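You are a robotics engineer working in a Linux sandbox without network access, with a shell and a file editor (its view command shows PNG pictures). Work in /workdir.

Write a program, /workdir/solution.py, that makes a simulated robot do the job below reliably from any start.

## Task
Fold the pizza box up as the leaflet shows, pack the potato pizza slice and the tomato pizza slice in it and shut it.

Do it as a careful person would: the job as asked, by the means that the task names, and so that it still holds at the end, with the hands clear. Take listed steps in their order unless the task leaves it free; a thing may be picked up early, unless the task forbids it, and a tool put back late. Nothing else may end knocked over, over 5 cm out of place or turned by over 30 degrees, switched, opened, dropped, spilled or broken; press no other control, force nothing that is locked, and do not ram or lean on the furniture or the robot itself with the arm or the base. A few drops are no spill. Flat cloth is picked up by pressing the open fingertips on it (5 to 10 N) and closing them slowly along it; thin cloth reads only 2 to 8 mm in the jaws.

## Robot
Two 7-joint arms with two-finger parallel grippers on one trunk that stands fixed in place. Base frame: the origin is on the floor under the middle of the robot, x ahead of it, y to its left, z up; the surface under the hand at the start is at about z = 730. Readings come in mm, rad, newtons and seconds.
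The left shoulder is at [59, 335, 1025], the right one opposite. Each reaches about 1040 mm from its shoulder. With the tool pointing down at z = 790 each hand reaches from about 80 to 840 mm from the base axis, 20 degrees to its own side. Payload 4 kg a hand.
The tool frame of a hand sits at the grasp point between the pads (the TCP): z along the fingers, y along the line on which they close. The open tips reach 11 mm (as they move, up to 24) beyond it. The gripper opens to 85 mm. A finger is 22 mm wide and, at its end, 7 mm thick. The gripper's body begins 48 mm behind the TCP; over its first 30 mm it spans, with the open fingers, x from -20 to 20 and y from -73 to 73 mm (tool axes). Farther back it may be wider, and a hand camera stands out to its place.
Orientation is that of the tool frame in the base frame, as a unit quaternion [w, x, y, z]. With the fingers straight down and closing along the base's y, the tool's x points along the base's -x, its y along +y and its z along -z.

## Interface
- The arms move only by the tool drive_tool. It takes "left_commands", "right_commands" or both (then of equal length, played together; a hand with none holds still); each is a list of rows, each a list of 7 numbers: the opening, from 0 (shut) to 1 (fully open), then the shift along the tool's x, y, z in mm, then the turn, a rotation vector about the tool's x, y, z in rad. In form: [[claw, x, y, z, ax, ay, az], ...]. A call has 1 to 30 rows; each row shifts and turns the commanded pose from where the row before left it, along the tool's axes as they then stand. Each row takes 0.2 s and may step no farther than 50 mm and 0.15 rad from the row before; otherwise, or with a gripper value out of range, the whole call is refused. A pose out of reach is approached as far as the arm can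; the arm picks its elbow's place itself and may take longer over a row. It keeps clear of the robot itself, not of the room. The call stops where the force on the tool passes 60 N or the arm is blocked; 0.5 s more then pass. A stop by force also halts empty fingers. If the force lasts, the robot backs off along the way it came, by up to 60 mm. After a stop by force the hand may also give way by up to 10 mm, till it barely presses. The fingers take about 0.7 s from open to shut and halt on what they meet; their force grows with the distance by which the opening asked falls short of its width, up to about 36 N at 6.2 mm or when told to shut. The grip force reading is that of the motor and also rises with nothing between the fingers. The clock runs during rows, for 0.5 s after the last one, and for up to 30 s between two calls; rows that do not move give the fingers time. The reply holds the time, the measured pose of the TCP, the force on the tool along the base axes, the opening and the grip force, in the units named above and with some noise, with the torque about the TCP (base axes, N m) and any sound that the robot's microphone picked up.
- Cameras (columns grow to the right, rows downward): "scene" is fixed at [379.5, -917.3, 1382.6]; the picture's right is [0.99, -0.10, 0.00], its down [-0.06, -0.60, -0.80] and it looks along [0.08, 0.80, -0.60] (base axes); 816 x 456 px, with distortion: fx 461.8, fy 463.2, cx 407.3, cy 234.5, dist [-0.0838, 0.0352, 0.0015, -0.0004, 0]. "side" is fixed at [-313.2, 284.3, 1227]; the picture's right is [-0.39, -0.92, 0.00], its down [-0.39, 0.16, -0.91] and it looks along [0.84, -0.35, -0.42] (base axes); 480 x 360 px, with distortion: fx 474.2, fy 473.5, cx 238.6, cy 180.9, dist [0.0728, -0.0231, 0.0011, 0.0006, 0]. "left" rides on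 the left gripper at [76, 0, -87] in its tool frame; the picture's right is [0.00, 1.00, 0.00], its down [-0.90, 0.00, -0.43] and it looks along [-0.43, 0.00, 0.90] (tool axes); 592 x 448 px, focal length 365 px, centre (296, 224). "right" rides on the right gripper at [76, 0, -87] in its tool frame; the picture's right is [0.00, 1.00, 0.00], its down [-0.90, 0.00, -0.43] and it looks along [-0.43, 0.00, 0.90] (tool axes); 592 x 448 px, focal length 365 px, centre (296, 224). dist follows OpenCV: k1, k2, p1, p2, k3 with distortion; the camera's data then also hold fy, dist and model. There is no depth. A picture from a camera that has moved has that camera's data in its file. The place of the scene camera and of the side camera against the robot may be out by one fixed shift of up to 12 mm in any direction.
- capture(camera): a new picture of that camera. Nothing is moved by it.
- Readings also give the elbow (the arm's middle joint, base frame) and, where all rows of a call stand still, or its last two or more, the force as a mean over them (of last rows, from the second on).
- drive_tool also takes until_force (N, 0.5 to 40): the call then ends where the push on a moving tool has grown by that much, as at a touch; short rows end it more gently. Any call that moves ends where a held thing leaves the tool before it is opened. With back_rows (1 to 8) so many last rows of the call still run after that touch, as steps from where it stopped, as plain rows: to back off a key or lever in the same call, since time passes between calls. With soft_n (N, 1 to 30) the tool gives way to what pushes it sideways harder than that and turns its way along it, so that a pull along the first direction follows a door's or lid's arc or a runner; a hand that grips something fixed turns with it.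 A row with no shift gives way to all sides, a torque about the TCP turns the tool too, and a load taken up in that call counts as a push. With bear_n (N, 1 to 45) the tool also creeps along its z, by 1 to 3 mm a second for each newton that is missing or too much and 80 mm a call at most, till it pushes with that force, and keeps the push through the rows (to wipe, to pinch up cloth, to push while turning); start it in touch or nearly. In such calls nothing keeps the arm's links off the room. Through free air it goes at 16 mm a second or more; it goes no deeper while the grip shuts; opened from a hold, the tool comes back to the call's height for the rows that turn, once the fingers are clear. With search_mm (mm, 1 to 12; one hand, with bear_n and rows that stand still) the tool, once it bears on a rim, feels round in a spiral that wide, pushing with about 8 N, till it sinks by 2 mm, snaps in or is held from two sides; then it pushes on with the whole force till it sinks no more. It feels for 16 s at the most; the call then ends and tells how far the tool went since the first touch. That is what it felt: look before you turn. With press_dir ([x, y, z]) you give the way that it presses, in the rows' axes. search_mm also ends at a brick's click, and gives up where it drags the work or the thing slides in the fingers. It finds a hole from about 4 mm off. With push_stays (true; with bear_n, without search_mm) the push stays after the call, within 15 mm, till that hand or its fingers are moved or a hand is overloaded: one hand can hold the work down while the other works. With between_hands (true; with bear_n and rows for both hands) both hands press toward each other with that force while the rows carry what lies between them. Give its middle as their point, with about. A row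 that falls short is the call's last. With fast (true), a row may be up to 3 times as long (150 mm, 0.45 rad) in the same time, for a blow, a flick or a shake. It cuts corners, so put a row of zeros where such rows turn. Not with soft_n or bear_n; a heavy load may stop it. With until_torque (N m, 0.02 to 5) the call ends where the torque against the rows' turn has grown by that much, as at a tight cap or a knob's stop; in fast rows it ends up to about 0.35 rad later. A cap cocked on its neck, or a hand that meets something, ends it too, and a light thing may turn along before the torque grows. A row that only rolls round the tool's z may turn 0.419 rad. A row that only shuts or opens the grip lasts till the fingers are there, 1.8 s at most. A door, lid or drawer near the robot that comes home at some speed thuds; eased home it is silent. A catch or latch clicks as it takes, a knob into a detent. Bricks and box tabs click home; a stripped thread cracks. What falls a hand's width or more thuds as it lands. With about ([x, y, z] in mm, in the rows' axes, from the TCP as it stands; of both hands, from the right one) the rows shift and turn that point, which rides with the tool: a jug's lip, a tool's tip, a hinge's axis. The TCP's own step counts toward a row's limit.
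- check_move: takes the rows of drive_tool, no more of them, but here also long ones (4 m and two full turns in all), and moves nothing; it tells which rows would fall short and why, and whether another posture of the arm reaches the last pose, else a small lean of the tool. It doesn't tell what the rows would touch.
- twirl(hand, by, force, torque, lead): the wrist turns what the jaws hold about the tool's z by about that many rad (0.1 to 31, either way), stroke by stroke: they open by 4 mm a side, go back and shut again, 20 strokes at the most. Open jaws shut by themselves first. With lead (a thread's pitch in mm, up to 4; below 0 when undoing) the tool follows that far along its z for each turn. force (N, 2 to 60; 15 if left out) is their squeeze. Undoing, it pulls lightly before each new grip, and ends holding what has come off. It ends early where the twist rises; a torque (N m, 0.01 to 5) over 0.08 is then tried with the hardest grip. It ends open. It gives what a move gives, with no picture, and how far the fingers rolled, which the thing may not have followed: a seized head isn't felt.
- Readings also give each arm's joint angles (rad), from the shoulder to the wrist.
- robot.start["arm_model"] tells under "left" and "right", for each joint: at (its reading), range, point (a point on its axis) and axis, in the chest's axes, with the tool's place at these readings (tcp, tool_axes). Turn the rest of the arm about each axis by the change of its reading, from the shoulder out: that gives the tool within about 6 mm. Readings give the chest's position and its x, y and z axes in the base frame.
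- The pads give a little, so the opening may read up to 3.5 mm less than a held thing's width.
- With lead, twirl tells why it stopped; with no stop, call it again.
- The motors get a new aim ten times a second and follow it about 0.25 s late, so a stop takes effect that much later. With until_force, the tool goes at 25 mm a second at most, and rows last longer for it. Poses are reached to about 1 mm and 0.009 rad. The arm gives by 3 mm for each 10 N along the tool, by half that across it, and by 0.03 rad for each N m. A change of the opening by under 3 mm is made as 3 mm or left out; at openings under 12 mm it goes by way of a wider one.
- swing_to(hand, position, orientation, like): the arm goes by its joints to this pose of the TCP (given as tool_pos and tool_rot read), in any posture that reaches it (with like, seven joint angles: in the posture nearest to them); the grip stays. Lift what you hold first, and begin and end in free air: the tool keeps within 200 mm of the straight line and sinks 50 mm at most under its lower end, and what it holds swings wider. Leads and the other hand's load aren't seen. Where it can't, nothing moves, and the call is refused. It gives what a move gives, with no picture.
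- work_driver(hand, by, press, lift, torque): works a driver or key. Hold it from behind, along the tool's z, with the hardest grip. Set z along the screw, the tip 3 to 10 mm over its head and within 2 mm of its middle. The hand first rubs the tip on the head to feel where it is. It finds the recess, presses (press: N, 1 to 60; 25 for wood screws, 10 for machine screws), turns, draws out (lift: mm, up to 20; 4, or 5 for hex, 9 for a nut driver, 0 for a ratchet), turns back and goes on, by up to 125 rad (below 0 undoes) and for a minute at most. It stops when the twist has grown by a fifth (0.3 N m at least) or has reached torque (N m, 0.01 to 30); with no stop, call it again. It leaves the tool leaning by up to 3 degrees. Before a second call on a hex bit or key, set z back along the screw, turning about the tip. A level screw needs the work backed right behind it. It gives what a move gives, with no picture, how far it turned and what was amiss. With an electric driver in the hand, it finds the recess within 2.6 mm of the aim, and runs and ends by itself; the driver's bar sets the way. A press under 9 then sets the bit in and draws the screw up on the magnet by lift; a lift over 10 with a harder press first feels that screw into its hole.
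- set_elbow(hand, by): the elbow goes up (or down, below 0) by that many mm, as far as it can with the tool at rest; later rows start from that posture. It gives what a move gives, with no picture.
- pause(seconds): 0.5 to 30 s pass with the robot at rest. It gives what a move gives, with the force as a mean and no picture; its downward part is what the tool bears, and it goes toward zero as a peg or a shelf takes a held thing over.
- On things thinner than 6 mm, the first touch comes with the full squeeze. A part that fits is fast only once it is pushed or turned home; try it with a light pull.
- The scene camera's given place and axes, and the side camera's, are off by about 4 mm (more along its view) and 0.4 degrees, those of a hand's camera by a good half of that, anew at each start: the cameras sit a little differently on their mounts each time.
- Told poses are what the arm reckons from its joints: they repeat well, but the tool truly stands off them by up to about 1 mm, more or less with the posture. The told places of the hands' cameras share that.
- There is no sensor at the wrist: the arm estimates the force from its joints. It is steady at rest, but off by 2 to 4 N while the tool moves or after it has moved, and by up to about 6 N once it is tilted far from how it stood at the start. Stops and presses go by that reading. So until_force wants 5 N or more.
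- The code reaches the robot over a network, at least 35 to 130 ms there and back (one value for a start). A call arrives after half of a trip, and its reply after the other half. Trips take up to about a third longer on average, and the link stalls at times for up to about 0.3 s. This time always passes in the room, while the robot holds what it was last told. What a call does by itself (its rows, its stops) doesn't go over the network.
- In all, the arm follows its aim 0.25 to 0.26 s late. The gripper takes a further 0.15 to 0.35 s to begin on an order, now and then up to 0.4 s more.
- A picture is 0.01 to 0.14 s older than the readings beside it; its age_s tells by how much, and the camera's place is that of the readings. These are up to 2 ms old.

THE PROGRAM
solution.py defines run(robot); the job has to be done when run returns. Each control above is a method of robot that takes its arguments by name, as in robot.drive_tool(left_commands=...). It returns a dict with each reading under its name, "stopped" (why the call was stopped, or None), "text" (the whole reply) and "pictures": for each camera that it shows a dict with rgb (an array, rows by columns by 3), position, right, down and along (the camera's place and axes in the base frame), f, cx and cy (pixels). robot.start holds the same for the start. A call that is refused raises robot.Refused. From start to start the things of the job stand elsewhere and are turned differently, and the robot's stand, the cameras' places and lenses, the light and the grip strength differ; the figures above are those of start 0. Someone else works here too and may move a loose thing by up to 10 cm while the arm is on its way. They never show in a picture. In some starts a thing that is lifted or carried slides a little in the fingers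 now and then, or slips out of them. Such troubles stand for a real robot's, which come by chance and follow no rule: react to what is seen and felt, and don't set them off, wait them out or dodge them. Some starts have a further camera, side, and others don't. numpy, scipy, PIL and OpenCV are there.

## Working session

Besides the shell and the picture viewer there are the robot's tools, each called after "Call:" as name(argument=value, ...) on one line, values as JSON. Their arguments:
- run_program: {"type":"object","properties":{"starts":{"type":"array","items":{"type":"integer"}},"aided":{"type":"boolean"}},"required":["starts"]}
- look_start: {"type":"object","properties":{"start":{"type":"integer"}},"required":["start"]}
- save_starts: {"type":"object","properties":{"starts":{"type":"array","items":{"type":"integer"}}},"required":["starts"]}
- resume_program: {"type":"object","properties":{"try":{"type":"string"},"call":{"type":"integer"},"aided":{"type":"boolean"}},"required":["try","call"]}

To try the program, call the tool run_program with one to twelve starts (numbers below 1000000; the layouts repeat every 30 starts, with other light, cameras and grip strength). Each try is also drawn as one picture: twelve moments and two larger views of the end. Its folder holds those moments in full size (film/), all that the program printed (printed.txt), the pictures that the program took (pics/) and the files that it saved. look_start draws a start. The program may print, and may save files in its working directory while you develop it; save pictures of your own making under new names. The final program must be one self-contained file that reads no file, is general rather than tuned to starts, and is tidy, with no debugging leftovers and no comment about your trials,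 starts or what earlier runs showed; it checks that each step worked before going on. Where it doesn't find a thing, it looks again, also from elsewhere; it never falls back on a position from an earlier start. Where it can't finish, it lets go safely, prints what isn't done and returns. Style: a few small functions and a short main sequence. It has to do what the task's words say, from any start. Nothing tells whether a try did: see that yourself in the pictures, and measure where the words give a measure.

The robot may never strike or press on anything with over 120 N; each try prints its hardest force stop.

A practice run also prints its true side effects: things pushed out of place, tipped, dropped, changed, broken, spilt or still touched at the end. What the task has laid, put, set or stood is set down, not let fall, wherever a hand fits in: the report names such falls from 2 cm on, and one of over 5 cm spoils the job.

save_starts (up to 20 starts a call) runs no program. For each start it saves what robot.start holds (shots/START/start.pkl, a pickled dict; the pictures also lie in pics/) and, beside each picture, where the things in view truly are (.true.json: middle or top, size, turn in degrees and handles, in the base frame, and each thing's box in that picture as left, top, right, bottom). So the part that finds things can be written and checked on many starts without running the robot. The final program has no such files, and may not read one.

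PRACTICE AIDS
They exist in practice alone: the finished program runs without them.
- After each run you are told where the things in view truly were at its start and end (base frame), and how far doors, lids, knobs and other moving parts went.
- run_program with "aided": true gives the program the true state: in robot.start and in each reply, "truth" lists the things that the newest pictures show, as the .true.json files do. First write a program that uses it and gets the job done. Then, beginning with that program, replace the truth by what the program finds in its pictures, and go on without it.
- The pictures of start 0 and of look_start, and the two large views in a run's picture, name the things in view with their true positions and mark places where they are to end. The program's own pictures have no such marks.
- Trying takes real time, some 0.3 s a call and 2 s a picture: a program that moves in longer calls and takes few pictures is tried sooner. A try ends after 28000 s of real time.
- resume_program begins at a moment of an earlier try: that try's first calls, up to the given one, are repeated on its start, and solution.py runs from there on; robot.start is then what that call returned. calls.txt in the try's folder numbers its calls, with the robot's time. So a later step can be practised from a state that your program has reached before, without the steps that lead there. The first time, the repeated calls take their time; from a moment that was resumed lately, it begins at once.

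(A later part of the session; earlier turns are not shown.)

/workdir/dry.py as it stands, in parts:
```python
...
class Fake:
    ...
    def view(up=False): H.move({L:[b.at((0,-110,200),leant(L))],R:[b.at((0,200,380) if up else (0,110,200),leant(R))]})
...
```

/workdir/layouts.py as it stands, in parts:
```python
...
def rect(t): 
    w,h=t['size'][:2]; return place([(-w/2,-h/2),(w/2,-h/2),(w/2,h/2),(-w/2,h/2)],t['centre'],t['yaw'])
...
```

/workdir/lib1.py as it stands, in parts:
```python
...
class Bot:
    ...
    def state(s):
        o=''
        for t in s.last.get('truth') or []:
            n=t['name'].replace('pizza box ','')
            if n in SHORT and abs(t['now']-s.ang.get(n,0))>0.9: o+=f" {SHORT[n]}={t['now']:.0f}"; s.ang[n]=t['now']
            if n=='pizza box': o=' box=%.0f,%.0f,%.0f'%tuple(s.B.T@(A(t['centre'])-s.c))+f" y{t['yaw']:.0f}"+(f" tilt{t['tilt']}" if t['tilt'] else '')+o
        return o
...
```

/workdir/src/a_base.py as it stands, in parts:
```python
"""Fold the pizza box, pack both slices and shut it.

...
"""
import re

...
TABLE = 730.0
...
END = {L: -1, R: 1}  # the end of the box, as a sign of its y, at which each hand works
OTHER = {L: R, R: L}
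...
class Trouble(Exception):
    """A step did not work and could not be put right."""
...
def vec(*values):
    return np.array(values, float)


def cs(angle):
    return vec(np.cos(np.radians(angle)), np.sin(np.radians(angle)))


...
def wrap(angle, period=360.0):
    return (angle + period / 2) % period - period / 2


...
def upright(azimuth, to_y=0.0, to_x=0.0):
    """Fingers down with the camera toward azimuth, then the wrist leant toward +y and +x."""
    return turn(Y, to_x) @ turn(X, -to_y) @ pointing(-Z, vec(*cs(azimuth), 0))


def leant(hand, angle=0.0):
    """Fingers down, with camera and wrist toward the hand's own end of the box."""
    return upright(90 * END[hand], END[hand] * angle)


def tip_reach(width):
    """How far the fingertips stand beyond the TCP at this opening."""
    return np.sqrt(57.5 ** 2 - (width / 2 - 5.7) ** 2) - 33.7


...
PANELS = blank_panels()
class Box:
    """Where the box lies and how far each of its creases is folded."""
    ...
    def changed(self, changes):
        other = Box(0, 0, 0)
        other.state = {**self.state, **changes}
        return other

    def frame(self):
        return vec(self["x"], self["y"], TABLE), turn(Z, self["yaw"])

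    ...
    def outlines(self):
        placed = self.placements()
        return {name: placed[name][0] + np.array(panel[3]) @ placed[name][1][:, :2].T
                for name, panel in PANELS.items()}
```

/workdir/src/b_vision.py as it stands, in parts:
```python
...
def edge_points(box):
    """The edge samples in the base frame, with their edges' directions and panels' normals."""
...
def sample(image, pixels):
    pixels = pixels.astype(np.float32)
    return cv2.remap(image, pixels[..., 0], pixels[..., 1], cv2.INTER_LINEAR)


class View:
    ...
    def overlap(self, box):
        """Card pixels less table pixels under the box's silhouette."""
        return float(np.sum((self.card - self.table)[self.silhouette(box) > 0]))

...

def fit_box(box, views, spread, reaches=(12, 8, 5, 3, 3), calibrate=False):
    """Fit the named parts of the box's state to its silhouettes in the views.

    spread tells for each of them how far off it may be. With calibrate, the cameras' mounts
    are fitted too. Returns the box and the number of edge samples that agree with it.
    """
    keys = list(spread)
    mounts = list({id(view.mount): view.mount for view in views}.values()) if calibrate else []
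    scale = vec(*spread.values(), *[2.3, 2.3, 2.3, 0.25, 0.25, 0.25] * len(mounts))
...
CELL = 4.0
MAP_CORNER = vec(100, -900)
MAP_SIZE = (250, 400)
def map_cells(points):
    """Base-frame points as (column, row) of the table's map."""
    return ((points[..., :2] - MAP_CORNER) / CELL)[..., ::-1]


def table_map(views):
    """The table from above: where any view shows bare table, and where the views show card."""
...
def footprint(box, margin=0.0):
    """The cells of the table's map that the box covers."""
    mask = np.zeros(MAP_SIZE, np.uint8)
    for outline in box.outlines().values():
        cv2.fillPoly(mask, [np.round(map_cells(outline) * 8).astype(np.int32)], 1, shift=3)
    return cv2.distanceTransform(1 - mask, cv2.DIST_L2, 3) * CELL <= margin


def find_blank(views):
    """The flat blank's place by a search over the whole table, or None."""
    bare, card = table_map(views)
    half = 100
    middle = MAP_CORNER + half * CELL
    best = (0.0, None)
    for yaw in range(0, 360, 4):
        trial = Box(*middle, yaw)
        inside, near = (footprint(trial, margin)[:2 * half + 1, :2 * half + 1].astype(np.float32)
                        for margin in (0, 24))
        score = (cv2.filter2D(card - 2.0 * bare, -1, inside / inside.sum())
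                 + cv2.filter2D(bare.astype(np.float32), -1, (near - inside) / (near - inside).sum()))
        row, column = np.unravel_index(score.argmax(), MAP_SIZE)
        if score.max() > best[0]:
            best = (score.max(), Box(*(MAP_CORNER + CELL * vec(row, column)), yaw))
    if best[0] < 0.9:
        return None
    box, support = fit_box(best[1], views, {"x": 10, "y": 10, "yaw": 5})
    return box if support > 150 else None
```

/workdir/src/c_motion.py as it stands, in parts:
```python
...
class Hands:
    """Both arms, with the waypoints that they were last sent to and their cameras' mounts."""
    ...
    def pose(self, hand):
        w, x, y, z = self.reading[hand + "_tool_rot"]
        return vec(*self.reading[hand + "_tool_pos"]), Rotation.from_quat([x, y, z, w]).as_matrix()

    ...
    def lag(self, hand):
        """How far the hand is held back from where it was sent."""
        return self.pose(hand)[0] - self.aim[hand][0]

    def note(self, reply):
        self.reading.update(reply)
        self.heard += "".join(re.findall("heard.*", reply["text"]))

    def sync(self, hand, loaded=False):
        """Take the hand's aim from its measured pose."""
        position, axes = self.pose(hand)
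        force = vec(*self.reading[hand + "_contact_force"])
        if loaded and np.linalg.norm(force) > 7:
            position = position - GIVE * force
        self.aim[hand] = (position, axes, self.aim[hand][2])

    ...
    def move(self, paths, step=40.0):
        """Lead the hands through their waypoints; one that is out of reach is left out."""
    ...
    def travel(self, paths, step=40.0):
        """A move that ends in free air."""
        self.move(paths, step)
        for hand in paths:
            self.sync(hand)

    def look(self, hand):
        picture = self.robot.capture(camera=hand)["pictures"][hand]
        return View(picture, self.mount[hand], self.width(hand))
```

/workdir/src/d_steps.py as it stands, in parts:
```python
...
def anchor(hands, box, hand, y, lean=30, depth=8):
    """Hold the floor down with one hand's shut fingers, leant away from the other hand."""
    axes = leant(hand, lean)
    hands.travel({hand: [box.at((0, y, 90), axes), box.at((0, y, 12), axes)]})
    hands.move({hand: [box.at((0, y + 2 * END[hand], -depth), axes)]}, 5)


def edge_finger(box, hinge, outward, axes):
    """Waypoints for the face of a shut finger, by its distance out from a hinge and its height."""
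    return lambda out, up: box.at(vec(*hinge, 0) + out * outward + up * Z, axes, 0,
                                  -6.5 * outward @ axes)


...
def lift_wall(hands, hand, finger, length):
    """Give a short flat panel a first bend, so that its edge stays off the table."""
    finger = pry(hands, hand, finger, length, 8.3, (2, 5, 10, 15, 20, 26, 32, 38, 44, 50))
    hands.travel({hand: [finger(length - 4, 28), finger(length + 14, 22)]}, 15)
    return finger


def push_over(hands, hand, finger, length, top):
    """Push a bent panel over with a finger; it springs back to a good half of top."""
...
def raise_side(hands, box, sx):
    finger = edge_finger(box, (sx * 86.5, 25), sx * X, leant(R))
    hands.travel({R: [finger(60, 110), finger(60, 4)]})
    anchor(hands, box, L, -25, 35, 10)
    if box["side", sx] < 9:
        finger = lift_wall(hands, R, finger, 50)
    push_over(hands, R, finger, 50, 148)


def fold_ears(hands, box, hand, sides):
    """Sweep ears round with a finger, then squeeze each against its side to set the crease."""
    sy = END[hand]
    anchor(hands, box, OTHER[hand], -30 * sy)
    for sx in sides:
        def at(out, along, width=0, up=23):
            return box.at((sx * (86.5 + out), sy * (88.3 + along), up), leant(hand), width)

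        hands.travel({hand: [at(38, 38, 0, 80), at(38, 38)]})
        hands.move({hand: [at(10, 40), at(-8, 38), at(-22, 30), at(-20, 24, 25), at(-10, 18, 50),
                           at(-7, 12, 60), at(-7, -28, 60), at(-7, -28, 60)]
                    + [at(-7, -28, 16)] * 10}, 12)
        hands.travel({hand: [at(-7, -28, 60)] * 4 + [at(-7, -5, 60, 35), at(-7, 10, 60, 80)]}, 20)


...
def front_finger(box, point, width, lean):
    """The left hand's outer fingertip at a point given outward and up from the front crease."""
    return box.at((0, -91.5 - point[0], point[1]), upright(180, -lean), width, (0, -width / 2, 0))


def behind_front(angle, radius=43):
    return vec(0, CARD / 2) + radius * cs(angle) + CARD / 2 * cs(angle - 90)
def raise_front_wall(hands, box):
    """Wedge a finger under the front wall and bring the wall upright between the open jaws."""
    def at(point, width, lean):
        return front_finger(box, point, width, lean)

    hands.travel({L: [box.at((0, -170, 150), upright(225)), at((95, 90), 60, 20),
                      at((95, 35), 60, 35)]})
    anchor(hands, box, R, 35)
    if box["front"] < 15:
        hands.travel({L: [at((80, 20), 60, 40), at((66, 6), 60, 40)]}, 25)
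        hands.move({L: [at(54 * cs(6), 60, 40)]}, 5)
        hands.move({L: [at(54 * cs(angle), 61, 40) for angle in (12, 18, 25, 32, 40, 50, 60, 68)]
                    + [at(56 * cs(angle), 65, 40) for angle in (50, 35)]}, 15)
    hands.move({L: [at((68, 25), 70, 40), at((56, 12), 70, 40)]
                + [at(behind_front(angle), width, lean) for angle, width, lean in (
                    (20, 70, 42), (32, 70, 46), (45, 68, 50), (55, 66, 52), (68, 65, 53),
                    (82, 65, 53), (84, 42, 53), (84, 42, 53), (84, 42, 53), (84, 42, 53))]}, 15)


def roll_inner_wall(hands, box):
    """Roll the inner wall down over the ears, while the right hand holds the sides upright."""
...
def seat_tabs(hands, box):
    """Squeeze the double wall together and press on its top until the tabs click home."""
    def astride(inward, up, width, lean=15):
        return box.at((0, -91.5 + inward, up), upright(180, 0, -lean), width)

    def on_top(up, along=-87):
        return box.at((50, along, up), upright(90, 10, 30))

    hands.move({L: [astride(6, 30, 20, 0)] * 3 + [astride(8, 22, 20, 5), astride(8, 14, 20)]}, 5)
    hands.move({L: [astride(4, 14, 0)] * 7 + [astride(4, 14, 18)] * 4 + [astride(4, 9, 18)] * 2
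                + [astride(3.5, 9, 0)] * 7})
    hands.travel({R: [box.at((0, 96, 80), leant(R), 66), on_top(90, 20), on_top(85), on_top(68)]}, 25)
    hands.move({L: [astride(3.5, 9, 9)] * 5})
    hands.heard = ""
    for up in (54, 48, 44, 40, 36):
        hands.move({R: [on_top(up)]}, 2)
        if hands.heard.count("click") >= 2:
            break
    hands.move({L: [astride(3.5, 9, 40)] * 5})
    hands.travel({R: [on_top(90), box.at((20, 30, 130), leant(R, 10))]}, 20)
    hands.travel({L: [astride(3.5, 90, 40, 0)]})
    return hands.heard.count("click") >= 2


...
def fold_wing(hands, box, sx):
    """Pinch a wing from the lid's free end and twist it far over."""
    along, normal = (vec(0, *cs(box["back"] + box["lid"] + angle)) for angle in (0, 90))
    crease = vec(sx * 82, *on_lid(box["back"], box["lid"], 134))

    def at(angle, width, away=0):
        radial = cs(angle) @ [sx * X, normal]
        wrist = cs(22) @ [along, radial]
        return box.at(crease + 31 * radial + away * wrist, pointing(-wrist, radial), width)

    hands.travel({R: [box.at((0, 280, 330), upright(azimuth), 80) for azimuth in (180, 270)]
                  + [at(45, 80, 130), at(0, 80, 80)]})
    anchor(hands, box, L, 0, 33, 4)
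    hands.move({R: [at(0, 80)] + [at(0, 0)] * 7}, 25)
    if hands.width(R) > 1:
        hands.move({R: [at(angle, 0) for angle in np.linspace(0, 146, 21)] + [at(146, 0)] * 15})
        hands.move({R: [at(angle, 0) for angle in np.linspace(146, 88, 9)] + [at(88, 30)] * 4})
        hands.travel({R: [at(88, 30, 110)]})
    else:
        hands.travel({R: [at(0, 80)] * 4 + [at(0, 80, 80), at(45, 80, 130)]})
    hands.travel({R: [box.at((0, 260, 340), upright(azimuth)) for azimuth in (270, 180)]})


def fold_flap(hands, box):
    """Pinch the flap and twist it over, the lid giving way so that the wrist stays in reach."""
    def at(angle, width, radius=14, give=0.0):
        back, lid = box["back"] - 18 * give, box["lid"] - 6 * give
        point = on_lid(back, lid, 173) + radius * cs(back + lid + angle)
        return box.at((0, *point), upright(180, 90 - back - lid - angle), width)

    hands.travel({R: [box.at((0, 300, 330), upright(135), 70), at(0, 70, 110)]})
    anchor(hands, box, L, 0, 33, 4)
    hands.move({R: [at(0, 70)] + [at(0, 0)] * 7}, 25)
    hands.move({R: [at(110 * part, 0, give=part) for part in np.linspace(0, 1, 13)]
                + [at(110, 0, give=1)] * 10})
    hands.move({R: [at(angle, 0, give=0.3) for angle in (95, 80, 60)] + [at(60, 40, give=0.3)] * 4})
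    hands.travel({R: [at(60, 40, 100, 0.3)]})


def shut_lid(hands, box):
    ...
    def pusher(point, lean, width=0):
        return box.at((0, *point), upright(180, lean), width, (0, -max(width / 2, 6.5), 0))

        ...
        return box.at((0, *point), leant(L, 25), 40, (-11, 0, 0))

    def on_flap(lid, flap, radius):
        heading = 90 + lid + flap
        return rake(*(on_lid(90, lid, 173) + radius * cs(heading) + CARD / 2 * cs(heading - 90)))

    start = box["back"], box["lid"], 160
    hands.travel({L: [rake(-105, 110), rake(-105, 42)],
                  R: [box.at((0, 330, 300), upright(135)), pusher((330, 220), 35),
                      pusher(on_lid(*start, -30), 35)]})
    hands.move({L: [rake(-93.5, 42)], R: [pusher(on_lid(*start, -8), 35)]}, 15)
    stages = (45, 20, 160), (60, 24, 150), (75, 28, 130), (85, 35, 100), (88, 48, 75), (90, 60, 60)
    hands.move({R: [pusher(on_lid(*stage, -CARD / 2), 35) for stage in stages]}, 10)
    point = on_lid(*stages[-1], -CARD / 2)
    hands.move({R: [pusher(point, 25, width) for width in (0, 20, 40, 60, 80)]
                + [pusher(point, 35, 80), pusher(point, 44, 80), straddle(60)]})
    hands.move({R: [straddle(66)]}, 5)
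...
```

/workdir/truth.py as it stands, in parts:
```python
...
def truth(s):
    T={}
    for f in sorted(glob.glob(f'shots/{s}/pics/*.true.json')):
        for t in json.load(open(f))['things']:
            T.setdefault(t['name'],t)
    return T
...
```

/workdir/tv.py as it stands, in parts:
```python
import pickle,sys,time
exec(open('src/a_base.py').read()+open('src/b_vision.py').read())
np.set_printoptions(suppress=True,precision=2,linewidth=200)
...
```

```bash
cd /workdir && df -h . | tail -1 && du -sh runs && python3 - <<'E'
s=open('src/d_steps.py').read()
def rep(a,b):
    global s
    assert s.count(a)==1,(s.count(a),a); s=s.replace(a,b)
rep('''    finger = edge_finger(box, (sx * 86.5, 25), sx * X, leant(R))
    hands.travel({R: [finger(60, 110), finger(60, 4)]})
    anchor(hands, box, L, -25, 35, 10)
    if box["side", sx] < 9:
        finger = lift_wall(hands, R, finger, 50)
    push_over(hands, R, finger, 50, 148)
''','''    hand = L if sx > 0 else R
    finger = edge_finger(box, (sx * 86.5, 25 * END[hand]), sx * X, leant(hand))
    anchor(hands, box, OTHER[hand], -25 * END[hand], 35, 10)
    hands.travel({hand: [finger(60, 110), finger(60, 4)]})
    if box["side", sx] < 9:
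        finger = lift_wall(hands, hand, finger, 50)
    push_over(hands, hand, finger, 50, 148)
''')
rep('''def fold_ears(hands, box, hand, sides):''','''def fold_ears(hands, box, hand):''')
rep('''    for sx in sides:
        def at(out, along, width=0, up=23):
            return box.at((sx * (86.5 + out), sy * (88.3 + along), up), leant(hand), width)

        hands.travel({hand: [at(38, 38, 0, 80), at(38, 38)]})
''','''    for sx in (sx for sx in (1, -1) if box["ear", sx, sy] < 55):
        def at(out, along, width=0, up=23):
            return box.at((sx * (86.5 + out), sy * (88.3 + along), up),
                          upright(90 * sy, 10 * sy, -sx * max(out, 0) / 4), width)

        hands.travel({hand: [at(40, 38, 0, 85), at(40, 38)]})
''')
rep('''upright(180, -lean), width, (0, -width / 2, 0))


def behind''','''upright(0, -lean), width, (0, width / 2, 0))


def behind''')
rep('''    hands.travel({L: [box.at((0, -170, 150), upright(225)), at((95, 90), 60, 20),
                      at((95, 35), 60, 35)]})
''','''    hands.travel({L: [box.at((0, -170, 170), upright(azimuth)) for azimuth in (180, 90)]
                  + [at((95, 110), 60, 10), at((95, 35), 60, 35)]})
''')
rep('''upright(180, 0, -lean), width)

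    def on_top(up, along=-87):
        return box.at((50, along, up), upright(90, 10, 30))''','''upright(0, 0, lean), width)

    def on_top(up, along=-87):
        return box.at((-50, along, up), upright(90, 10, -30))''')
rep("box.at((20, 30, 130), leant(R, 10))","box.at((-20, 60, 150), leant(R, 10))")
rep("hands.travel({L: [astride(3.5, 90, 40, 0)]})","hands.travel({L: [astride(3.5, 100, 40, 5)]})")
rep('''    hands.travel({R: [box.at((0, 280, 330), upright(azimuth), 80) for azimuth in (180, 270)]
                  + [at(45, 80, 130), at(0, 80, 80)]})''','''    way_in = [at(75, 80, 90), at(30, 80, 48), at(0, 80, 38)]
    hands.travel({R: [box.at((0, 250, 330), upright(azimuth), 80) for azimuth in (180, 270)] + way_in})''')
rep('''        hands.travel({R: [at(0, 80)] * 4 + [at(0, 80, 80), at(45, 80, 130)]})
    hands.travel({R: [box.at((0, 260, 340), upright(azimuth)) for azimuth in (270, 180)]})
''','''        hands.travel({R: [at(0, 80)] * 4 + way_in[::-1]})
''')
rep("box.at((0, 300, 330), upright(135), 70), at(0, 70, 110)","box.at((0, 260, 330), upright(135), 70), at(0, 70, 80)")
rep("box.at((0, 330, 300), upright(135)), pusher((330, 220), 35),","box.at((0, 310, 300), upright(135)), pusher((320, 190), 25),")
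open('src/d_steps.py','w').write(s)

s=open('src/b_vision.py').read()
rep("reaches=(12, 8, 5, 3, 3)","reaches=(20, 12, 8, 5, 3, 3)")
rep('''    """The cells of the table's map that the box covers."""
    mask = np.zeros(MAP_SIZE, np.uint8)
    for outline in box.outlines().values():
        cv2.fillPoly(mask, [np.round(map_cells(outline) * 8).astype(np.int32)], 1, shift=3)
''','''    """The cells of the table's map that the low parts of the box cover."""
    mask = np.zeros(MAP_SIZE, np.uint8)
    for outline in box.outlines().values():
        if outline[:, 2].max() < TABLE + 70:
            cv2.fillPoly(mask, [np.round(map_cells(outline) * 8).astype(np.int32)], 1, shift=3)
''')
rep('''def find_blank(views):
    """The flat blank's place by a search over the whole table, or None."""''','''def find_box(box, views):
    """Search the whole table for the box, folded as far as it is known to be."""''')
rep("trial = Box(*middle, yaw)","trial = box.moved(*middle, yaw)")
rep('''            best = (score.max(), Box(*(MAP_CORNER + CELL * vec(row, column)), yaw))
    if best[0] < 0.9:
        return None
    box, support = fit_box(best[1], views, {"x": 10, "y": 10, "yaw": 5})
    return box if support > 150 else None
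''','''            best = (score.max(), box.moved(*(MAP_CORNER + CELL * vec(row, column)), yaw))
    return fit_box(best[1], views, {"x": 10, "y": 10, "yaw": 5})
''')
rep("best = (0.0, None)","best = (0.0, box)")
open('src/b_vision.py','w').write(s)

s=open('src/a_base.py').read()
rep('''    def frame(self):''','''    def moved(self, x, y, yaw):
        return self.changed({"x": x, "y": y, "yaw": yaw})

    def place(self):
        return vec(self["x"], self["y"], self["yaw"])

    def frame(self):''')
open('src/a_base.py','w').write(s)
E
cat > src/c2_look.py <<'E'


# ---------------------------------------------------------------- looking and making room

POSTURE = {L: [-0.1, 0.3, -0.6, 1.45, 0.2, 1.45, 2.6], R: [-0.55, 0.4, -1.1, 1.5, 0.35, 1.45, 2.6]}
SHOULDER = {L: vec(59, 335, 1025), R: vec(59, -335, 1025)}


def survey(hands, box):
    """Look over the table all round from high up; the box and a map of the table's free room."""
    table = Box(470, -65, 180)
    for hand in END:
        position, axes, _ = hands.aim[hand]
        hands.travel({hand: [(vec(*position[:2], max(position[2], 1060)), axes, 0)]})
    for spread in (235, 170, 300):
        views = []
        for hand in END:
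            position = table.at((0, END[hand] * spread, 326), upright(0))[0]
            hands.note(hands.robot.swing_to(hand=hand, position=position.tolist(),
                                            orientation=[0, 0, 1, 0], like=POSTURE[hand]))
            hands.sync(hand)
        for azimuth in (0, 90, 180, 270):
            hands.travel({hand: [table.at((0, END[hand] * spread, 326), upright(-END[hand] * azimuth))]
                          for hand in END})
            views += [hands.look(hand) for hand in END]
        found, support = find_box(box, views)
        if support > 150:
            return found, table_map(views)[0] | footprint(found, 10)
    raise Trouble("the box is nowhere to be seen")


def go_to_view(hands, box):
    """Take both hands up over the box's two ends, their wrists unwound."""
    lid_up = box["back"] + box["lid"] > 15 and box["lid"] < 60
    paths = {}
    for hand, tip in (L, (0, -110, 200)), (R, (0, 200, 370) if lid_up else (0, 130, 200)):
        wound = hands.reading[hand + "_joint angles"][6]
        paths[hand] = [box.at(tip, upright(90 * END[hand] * (1 + quarter)))
                       for quarter in (2, 1, 0) if quarter == 0 or wound > 1.4 * quarter - 1.1]
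    hands.travel(paths)


def inspect(hands, box, guesses=({},)):
    """Look at the box and fit its place and folds, starting from the guess that fits best."""
    go_to_view(hands, box.changed(guesses[0]))
    views = [hands.look(hand) for hand in END]
    box = max((box.changed(guess) for guess in guesses),
              key=lambda trial: sum(view.overlap(trial) for view in views))
    folds = {name: 6 for name in PANELS if box[name] or name in guesses[0]}
    box, support = fit_box(box, views, {"x": 6, "y": 6, "yaw": 3, **folds})
    if support < 40:
        box = survey(hands, box)[0]
    return box


def calibrate(hands, box):
    """Fit the cameras' mounts to views of the flat blank from three sides."""
    views = []
    for quarter in (2, 1, 0):
        hands.travel({hand: [box.at((0, y, 190), upright(90 * END[hand] * (1 + part)))
                             for part in ((1, 2) if quarter == 2 else (quarter,))]
                      for hand, y in ((L, -140), (R, 170))})
        views += [hands.look(hand) for hand in END]
    return fit_box(box, views, {"x": 10, "y": 10, "yaw": 5}, calibrate=True)[0]


# For each stage: the wrists' outermost places, and the room (x, y, radius) that the hands need.
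TRAY_STAGE = ([(L, (50, -25, 340)), (L, (-80, -120, 340)), (L, (0, -110, 530)),
               (R, (70, 183, 345)), (R, (80, 120, 340)), (R, (-213, -30, 336))],
              [(0, -215, 55), (147, -25, 22), (-147, 25, 30), (-125, 126, 30), (-125, -126, 30)])
LID_STAGE = ([(L, (-37, -58, 330)), (L, (0, -110, 530)), (R, (237, 390, 390)),
              (R, (-265, 425, 420)), (R, (0, 590, 300))],
             [(0, -100, 40), (0, 370, 25), (-124, 250, 40)])


def placed_points(places, points):
    """Box points for many places (x, y, yaw) of the box at once, as base-frame (x, y)."""
    cosine, sine = cs(places[:, 2:])
    x, y = np.array(points, float).T[:2]
    return np.dstack([places[:, :1] + cosine * x - sine * y, places[:, 1:2] + sine * x + cosine * y])


def plan_place(box, free, stage):
    """The best place for this stage that the box can be slid to in a straight line."""
    wrists, rooms = stage
    room = cv2.distanceTransform(free.astype(np.uint8), cv2.DIST_L2, 5) * CELL
    rim = edge_points(box.moved(0, 0, 0))[0][::3]

    def clearance(places, points):
        return sample(room, map_cells(placed_points(places, points)))

    now = box.place()
    places = np.vstack([now, np.mgrid[360:521:10, -340:-19:10, 150:211:5].reshape(3, -1).T])
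    places[:, 2] = now[2] + wrap(places[:, 2] - now[2])
    cost = np.maximum(0, 18 - clearance(places, rim).min(axis=1)) ** 2 * 4
    cost += np.sum(np.maximum(0, np.array(rooms)[:, 2] - clearance(places, rooms)) ** 2, axis=1) * 4
    for hand, wrist in wrists:
        flat = np.linalg.norm(placed_points(places, [wrist])[:, 0] - SHOULDER[hand][:2], axis=1)
        reach = np.hypot(flat, TABLE + wrist[2] - SHOULDER[hand][2])
        cost += np.maximum(0, np.maximum(280 - reach, reach - 690)) ** 2
    cost += 0.3 * wrap(places[:, 2] - 180) ** 2
    cost[1:] += 150 + 0.5 * np.linalg.norm((places[1:] - now) * (1, 1, 4), axis=1)
    least = min(clearance(places[:1], rim).min(), 10) - 2
    return next(place for place in places[np.argsort(cost)]
                if clearance(np.linspace(now, place, 12), rim).min() >= least)


def slide(hands, box, place):
    """Press on floor and lid and slide the box over the table."""
    def fingers(box, up):
        return {L: box.at((0, -25, up + 4), leant(L, 20)), R: box.at((-45, 200, up), leant(R))}

    def paths(stages):
        return {hand: [fingers(*stage)[hand] for stage in stages] for hand in END}

    target = box.moved(*place)
    hands.travel(paths([(box, 110), (box, 7)]))
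    hands.move(paths([(box, -5)]), 4)
    count = int(np.linalg.norm((place - box.place()) * (1, 1, 4)) / 10) + 2
    hands.move(paths([(box.moved(*on), -5) for on in np.linspace(box.place(), place, count)]), 15)
    hands.travel(paths([(target, 2), (target, 8), (target, 90)]))
    return target


def make_room(hands, box, free, stage):
    for _ in range(3):
        place = plan_place(box, free, stage)
        if np.allclose(place, box.place()):
            break
        box = inspect(hands, slide(hands, box, place))
    return box
E
cat > src/f_main.py <<'E'


# ---------------------------------------------------------------- the job

def back_off(hands):
    """Loosen any pinch and lift both hands straight up."""
    for hand in END:
        position, axes, width = hands.aim[hand]
        if 1 < hands.width(hand) < 30:
            width = hands.width(hand) + 20
        above = vec(*position[:2], max(position[2] + 60, TABLE + 190))
        try:
            hands.travel({hand: [(position, axes, width)] * 3 + [(above, axes, width)]}, 20)
        except Blocked:
            pass


def ensure(hands, box, what, action, done, guesses):
    """Repeat a step until a look at the box shows that it has worked."""
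    for _ in range(4):
        if done(box):
            break
        try:
            action(hands, box)
        except Blocked:
            back_off(hands)
        box = inspect(hands, box, guesses)
    if not done(box):
        raise Trouble(what)
    return box


def angles(name, *values):
    return [{name: value} for value in values]


def fold_tray(hands, box):
    for sx in (1, -1):
        box = ensure(hands, box, "a side is not up", partial(raise_side, sx=sx),
                     lambda box: box["side", sx] > 60, angles(("side", sx), 76, 62, 45, 30, 15, 0))
    for hand in (R, L):
        near, far = (("ear", sx, END[hand]) for sx in (1, -1))
        box = ensure(hands, box, "an ear is not folded in", partial(fold_ears, hand=hand),
                     lambda box: min(box[near], box[far]) >= 55,
                     [{near: a, far: b} for a in (86, 40, 0) for b in (86, 40, 0)])
    box = ensure(hands, box, "the inner wall is not creased", crease_inner_wall,
                 lambda box: box["inner"] > 60, angles("inner", 76, 50, 30, 14, 0))
    locked = {"front": 90, "top": 80, "inner": 100, ("side", 1): 89, ("side", -1): 89}
    return ensure(hands, box, "the front wall is not locked", fold_front,
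                  lambda box: box["front"] > 80,
                  [locked] + [{"front": a, "top": b} for a in (0, 25, 45, 65) for b in (0, 25)])


def fold_front(hands, box):
    raise_front_wall(hands, box)
    roll_inner_wall(hands, box)
    seat_tabs(hands, box)


def fold_lid(hands, box):
    box = ensure(hands, box, "the back wall is not raised", raise_back_wall,
                 lambda box: box["back"] > 25,
                 [{"back": a, "lid": b} for a in (38, 48, 28, 14, 0) for b in (16, 6, 0, 26)])
    for sx in (-1, 1):
        box = ensure(hands, box, "a wing of the lid is not folded", partial(fold_wing, sx=sx),
                     lambda box: box["wing", sx] > 68, angles(("wing", sx), 80, 60, 30, 0))
    return ensure(hands, box, "the lid's flap is not folded", fold_flap,
                  lambda box: box["flap"] > 42,
                  [{"flap": a, "back": b} for a in (59, 35, 0) for b in (32, 38)])


def run(robot):
    hands = Hands(robot)
    try:
        box, free = survey(hands, Box(0, 0, 0))
        box = calibrate(hands, make_room(hands, box, free, TRAY_STAGE))
        box = fold_tray(hands, box)
        box = fold_lid(hands, make_room(hands, box, free, LID_STAGE))
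    except Trouble as trouble:
        back_off(hands)
        print("Not done:", trouble)
E
sed -i 's/^import re$/import re\nfrom functools import partial/' src/a_base.py
cat > dev.py <<'E'


# ================================================================ dev wrapper
import pickle as _pk, sys as _sys, time as _tm, glob as _gl, traceback as _tb
_LOG=open('log.txt','w'); _T={}; _ANG={}; _S={'box':None,'pics':[],'t0':_tm.time(),'saved':{},'free':None}
def _say(*a): print(*a,file=_LOG,flush=True)
_SH={'left side':('side',-1),'right side':('side',1),'left front ear':('ear',-1,-1),'right front ear':('ear',1,-1),'left back ear':('ear',-1,1),'right back ear':('ear',1,1),'front wall':'front','wall top':'top','inner wall':'inner','back wall':'back','lid':'lid','left lid wing':('wing',-1),'right lid wing':('wing',1),'lid flap':'flap'}
def _nm(k): return k if isinstance(k,str) else k[0][0]+''.join('+' if v>0 else '-' for v in k[1:])
def _upd(r):
    for t in r.get('truth') or []: _T[t['name']]=t
def _tbox():
    if 'pizza box' not in _T: return None
    t=_T['pizza box']; return Box(*t['centre'][:2],t['yaw']%360).changed({v:_T['pizza box '+k]['now'] for k,v in _SH.items() if 'pizza box '+k in _T})
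_f=lambda v: ','.join(f'{x:.0f}' for x in v)
def _state():
    t=_tbox(); b=_S['box']
    if t is None or b is None: return ''
    o=_f(b.frame()[1].T[:2]@(t.frame()[0]-b.frame()[0]))+f",{wrap(t['yaw']-b['yaw']):.0f}"+(f" tilt{_T['pizza box']['tilt']}" if _T['pizza box']['tilt'] else '')
    for k in _SH.values():
        if abs(t[k]-_ANG.get(k,0))>1.9: o+=f" {_nm(k)}={t[k]:.0f}"; _ANG[k]=t[k]
    return o
class _Robot:
    def __init__(s,r): s._r=r; s.start=r.start; s.Refused=r.Refused; _upd(r.start); s.n=0
    def __getattr__(s,name):
        def call(**kw):
            r=getattr(s._r,name)(**kw); _upd(r); s.n+=1
            extra=[l for l in r['text'].split('\n') if not l.startswith(('clock','left_','right_','chest','left joints','right joints','stops so far'))]
            if name=='capture':
                P=r['pictures'][kw['camera']]; H=_S['hands']; h=kw['camera']
                _S['pics'].append(dict({k:v for k,v in P.items() if k!='rgb'},png=cv2.imencode('.png',P['rgb'][...,::-1])[1],hand=h,width=H.width(h) if h in END else 0,mount=H.mount[h].copy() if h in END else None,truth=dict(_T),box=_S['box'].state if _S['box'] else None,clock=H.reading['clock'],by=_sys._getframe(2).f_code.co_name,tool=H.pose(h) if h in END else None))
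            elif extra: _say('   !',*[e.split('; the commanded')[0].replace('out of reach, approached as far as the arm can','OOR').replace('(1 is at the shoulder)','') for e in extra])
            return r
        return call
_move=Hands.move
def _logged(s,paths,step=40.0,**kw):
    fr=_sys._getframe(1)
    if fr.f_code.co_name=='travel': fr=fr.f_back
    try: return _move(s,paths,step,**kw)
    finally:
        b=_S['box'] or Box(0,0,0); c,B=b.frame(); o=f"[{s.reading['clock']:.0f}] {fr.f_code.co_name[:9]}:{fr.f_lineno-fr.f_code.co_firstlineno}"
        for h in paths:
            p,A=s.pose(h); o+=f" {h[0].upper()}({_f(B.T@(p+A[:,2]*tip_reach(s.width(h))-c))})"
            e=B.T@s.lag(h)
            if np.linalg.norm(e)>2.2: o+=f" e({_f(e)}) F({_f(B.T@vec(*s.reading[h+'_contact_force']))})"
            if s.width(h)>0.5: o+=f" w{s.width(h):.1f}"
        _say(o,'|',_state())
Hands.move=_logged
_init=Hands.__init__
def _init2(s,robot): _init(s,robot); _S['hands']=s
Hands.__init__=_init2
_fit=fit_box
def fit_box(*a,**k):
    r=_fit(*a,**k); _S['support']=r[1]; return r
def _wrap(name):
    f=globals()[name]
    def g(*a,**k):
        r=f(*a,**k); b=r[0] if isinstance(r,tuple) else r; _S['box']=b; t=_tbox(); H=_S['hands']
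        if name=='survey': _S['free']=r[1]
        _say(f"== {name} call {H.robot.n} pic {len(_S['pics'])} real {_tm.time()-_S['t0']:.0f} at {_f(b.place())} sup {_S['support']} err {_state()} ::",*[f"{_nm(q)}={b[q]:.0f}"+(f"/{t[q]:.0f}" if t else '') for q in PANELS if abs(b[q])>3 or (t and abs(t[q])>3)])
        _S['saved'][H.reading['clock'],H.robot.n]=dict(key=_key(H.reading),box=b.state,mount={h:m.copy() for h,m in H.mount.items()},free=_S['free'],opening={h:H.aim[h][2] for h in END})
        _pk.dump(_S['saved'],open('state.pkl','wb'))
        return r
    globals()[name]=g
def _key(r): return vec(r['clock']/4,*r['left_tool_pos'],*r['right_tool_pos'])
for _n in ('survey','inspect','calibrate'): _wrap(_n)
_run=run
def run(robot):
    robot=_Robot(robot)
    try:
        if robot.start['clock']>0.01:
            k=_key(robot.start)
            for f in sorted(_gl.glob('/workdir/runs/*/state.pkl'))[::-1]:
                d=min(_pk.load(open(f,'rb')).values(),key=lambda d:np.abs(d['key']-k).max() if isinstance(d,dict) else 1e9)
                if isinstance(d,dict) and np.abs(d['key']-k).max()<1.5: break
            else: raise SystemExit('NO STATE')
            H=Hands(robot); H.mount=d['mount']; b=Box(0,0,0).changed(d['box']); _S['box']=b; _S['free']=d['free']; _say('resumed',f)
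            for h in END: H.aim[h]=(*H.aim[h][:2],d['opening'][h])
            resume(H,b,d['free'])
        else: _run(robot)
    except Exception: _say(_tb.format_exc()); raise
    finally:
        _pk.dump(_S['pics'],open('views.pkl','wb'))
        if _tbox(): _say('END',' '.join(f"{_nm(k)}={_tbox()[k]:.0f}" for k in _SH.values()))
E
cat > build <<'E'
#!/bin/bash
cd /workdir; cat src/a_base.py src/b_vision.py src/c_motion.py src/c2_look.py src/d_steps.py $(ls src/e_*.py 2>/dev/null) src/f_main.py > core.py
if [ "$1" = final ]; then cp core.py solution.py; else cat core.py dev.py $1 > solution.py; fi
python3 -c "import ast;ast.parse(open('solution.py').read())"; python3 -m pyflakes core.py 2>/dev/null; wc -l core.py
E
chmod +x build; ./build
cat > t.py <<'E'
import pickle,time
from core import *
from truth import truth
import layouts
ims=[]
for n in range(30):
    T=truth(n); b=T['pizza box']; box=Box(*b['centre'][:2],b['yaw']%360)
    free=np.ones(MAP_SIZE,np.uint8); free[:int((225-100)/CELL)]=0
    for k,t in T.items():
        if not k.startswith('pizza box') or 'leaflet' in k: cv2.fillPoly(free,[np.round(map_cells(layouts.rect(t))).astype(np.int32)],0)
    free|=footprint(box,10)
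    im=np.dstack([free*255]*3); im[footprint(box)]=(220,220,220); t0=time.time(); o=[box.place().round()]
    for st,col in ((TRAY_STAGE,(0,0,255)),(LID_STAGE,(255,0,0))):
        for _ in range(3):
            p=plan_place(box,free,st)
            if np.allclose(p,box.place()): break
            box=box.moved(*p); o.append(('T' if st is TRAY_STAGE else 'L',*p.round().astype(int).tolist()))
        d=[round(float(np.linalg.norm(box.frame()[0]+box.frame()[1]@w-SHOULDER[h]))) for h,w in st[0]]; o.append(d)
        c,_=cv2.findContours(footprint(box).astype(np.uint8),0,1); cv2.drawContours(im,c,-1,col,1)
        box=box.changed({"front": 90, "top": 80, "inner": 100, ("side", 1): 89, ("side", -1): 89,**{('ear',a,b):88 for a in (1,-1) for b in (1,-1)}})
    print(n,*o); im=im[:200,20:340][::-1,::-1].copy(); cv2.putText(im,str(n),(3,14),0,.5,(0,128,0)); ims.append(im)
cv2.imwrite('v/m.png',np.vstack([np.hstack(ims[i:i+5]) for i in range(0,30,5)]))
E
python3 t.py
```

```text
/dev/vda        252G  2.1G   80G   3% /
519M	runs
925 core.py
0 [ 398. -179.  211.] ('T', 410, -230, 185) [623, 609, 616, 313, 286, 583] ('L', 390, -230, 180) [627, 610, 315, 688, 587]
1 [ 366. -233.  175.] ('T', 420, -230, 180) [625, 628, 627, 305, 285, 591] ('L', 400, -210, 180) [617, 601, 300, 688, 577]
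2 [ 411. -180.  204.] [594, 532, 567, 368, 331, 600] ('L', 390, -180, 185) [582, 568, 300, 689, 578]
3 [ 418. -243.  193.] [643, 605, 623, 351, 314, 586] ('L', 390, -230, 180) [627, 610, 315, 688, 587]
4 [ 474. -157.  195.] ('T', 460, -170, 180) [596, 618, 610, 335, 327, 646] ('L', 410, -190, 180) [608, 592, 286, 688, 567]
5 [ 438. -254.  144.] ('T', 450, -260, 175) [663, 683, 672, 326, 307, 613] ('L', 410, -240, 175) [653, 634, 300, 688, 577]
6 [ 377. -134.  169.] ('T', 420, -170, 175) [571, 600, 591, 280, 280, 604] ('L', 410, -190, 180) [608, 592, 286, 688, 567]
7 [ 433. -268.  197.] [675, 625, 648, 386, 343, 592] ('L', 380, -250, 180) [638, 620, 330, 689, 598]
8 [ 477. -117.  177.] ('T', 470, -140, 180) [579, 608, 598, 345, 342, 665] ('L', 410, -190, 180) [608, 592, 286, 688, 567]
9 [ 538. -248.  144.] ('T', 510, -220, 180) [666, 688, 676, 390, 374, 681] ('L', 430, -210, 175) [642, 624, 280, 690, 562]
10 [ 380. -301.  164.] ('T', 400, -310, 180) [686, 674, 677, 318, 281, 558] ('L', 360, -280, 180) [652, 633, 354, 688, 614]
11 [505.   9. 139.] ('T', 450, -20, 175) [475, 541, 525, 339, 365, 689] ('L', 400, -150, 185) [566, 553, 280, 689, 562]
12 [ 425. -170.  174.] ('T', 420, -230, 180) [625, 628, 627, 305, 285, 591] ('L', 400, -210, 180) [617, 601, 300, 688, 577]
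13 [ 381. -224.  169.] ('T', 420, -220, 180) [616, 621, 619, 303, 285, 593] ('L', 400, -210, 180) [617, 601, 300, 688, 577]
14 [ 449. -344.  168.] ('T', 420, -300, 180) [686, 680, 679, 330, 297, 579] ('L', 370, -270, 180) [649, 630, 347, 691, 610]
15 [ 393. -208.  176.] ('T', 410, -230, 185) [623, 609, 616, 313, 286, 583] ('L', 390, -230, 180) [627, 610, 315, 688, 587]
16 [ 359. -224.  203.] ('T', 410, -220, 185) [614, 602, 608, 310, 286, 585] ('L', 400, -210, 180) [617, 601, 300, 688, 577]
17 [422. -81. 165.] ('T', 420, -80, 175) [499, 545, 535, 291, 309, 636] ('L', 400, -150, 185) [566, 553, 280, 689, 562]
18 [ 440. -203.  153.] ('T', 430, -220, 175) [619, 641, 631, 296, 284, 601] [650, 631, 288, 695, 571]
19 [ 390. -150.  172.] ('T', 390, -310, 180) [682, 668, 672, 309, 272, 548] ('L', 370, -270, 180) [649, 630, 347, 691, 610]
20 [463. -88. 193.] [541, 540, 547, 384, 373, 687] ('L', 400, -150, 185) [566, 553, 280, 689, 562]
21 [520. -71. 154.] ('T', 470, -90, 175) [539, 592, 576, 336, 350, 678] ('L', 400, -150, 185) [566, 553, 280, 689, 562]
22 [ 500. -177.  171.] ('T', 480, -190, 180) [624, 646, 636, 357, 345, 659] ('L', 410, -190, 180) [608, 592, 286, 688, 567]
23 [ 390. -239.  168.] ('T', 410, -290, 180) [673, 665, 666, 317, 285, 570] ('L', 370, -270, 180) [649, 630, 347, 691, 610]
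24 [ 539. -120.  182.] ('T', 490, -120, 180) [576, 613, 600, 366, 366, 690] ('L', 410, -190, 180) [608, 592, 286, 688, 567]
25 [ 415. -196.  170.] ('T', 420, -200, 180) [599, 607, 605, 299, 285, 599] [622, 605, 299, 701, 581]
26 [ 391. -158.  180.] ('T', 390, -240, 190) [626, 591, 609, 314, 279, 561] ('L', 390, -230, 180) [627, 610, 315, 688, 587]
27 [ 451. -241.  160.] ('T', 440, -280, 175) [675, 690, 681, 323, 300, 601] ('L', 400, -260, 175) [663, 643, 316, 690, 589]
28 [377. -30. 201.] ('T', 400, -80, 185) [491, 504, 508, 299, 304, 630] ('L', 400, -150, 185) [566, 553, 280, 689, 562]
29 [ 442. -124.  149.] ('T', 460, -150, 180) [580, 605, 597, 335, 331, 652] ('L', 410, -190, 180) [608, 592, 286, 688, 567]
```

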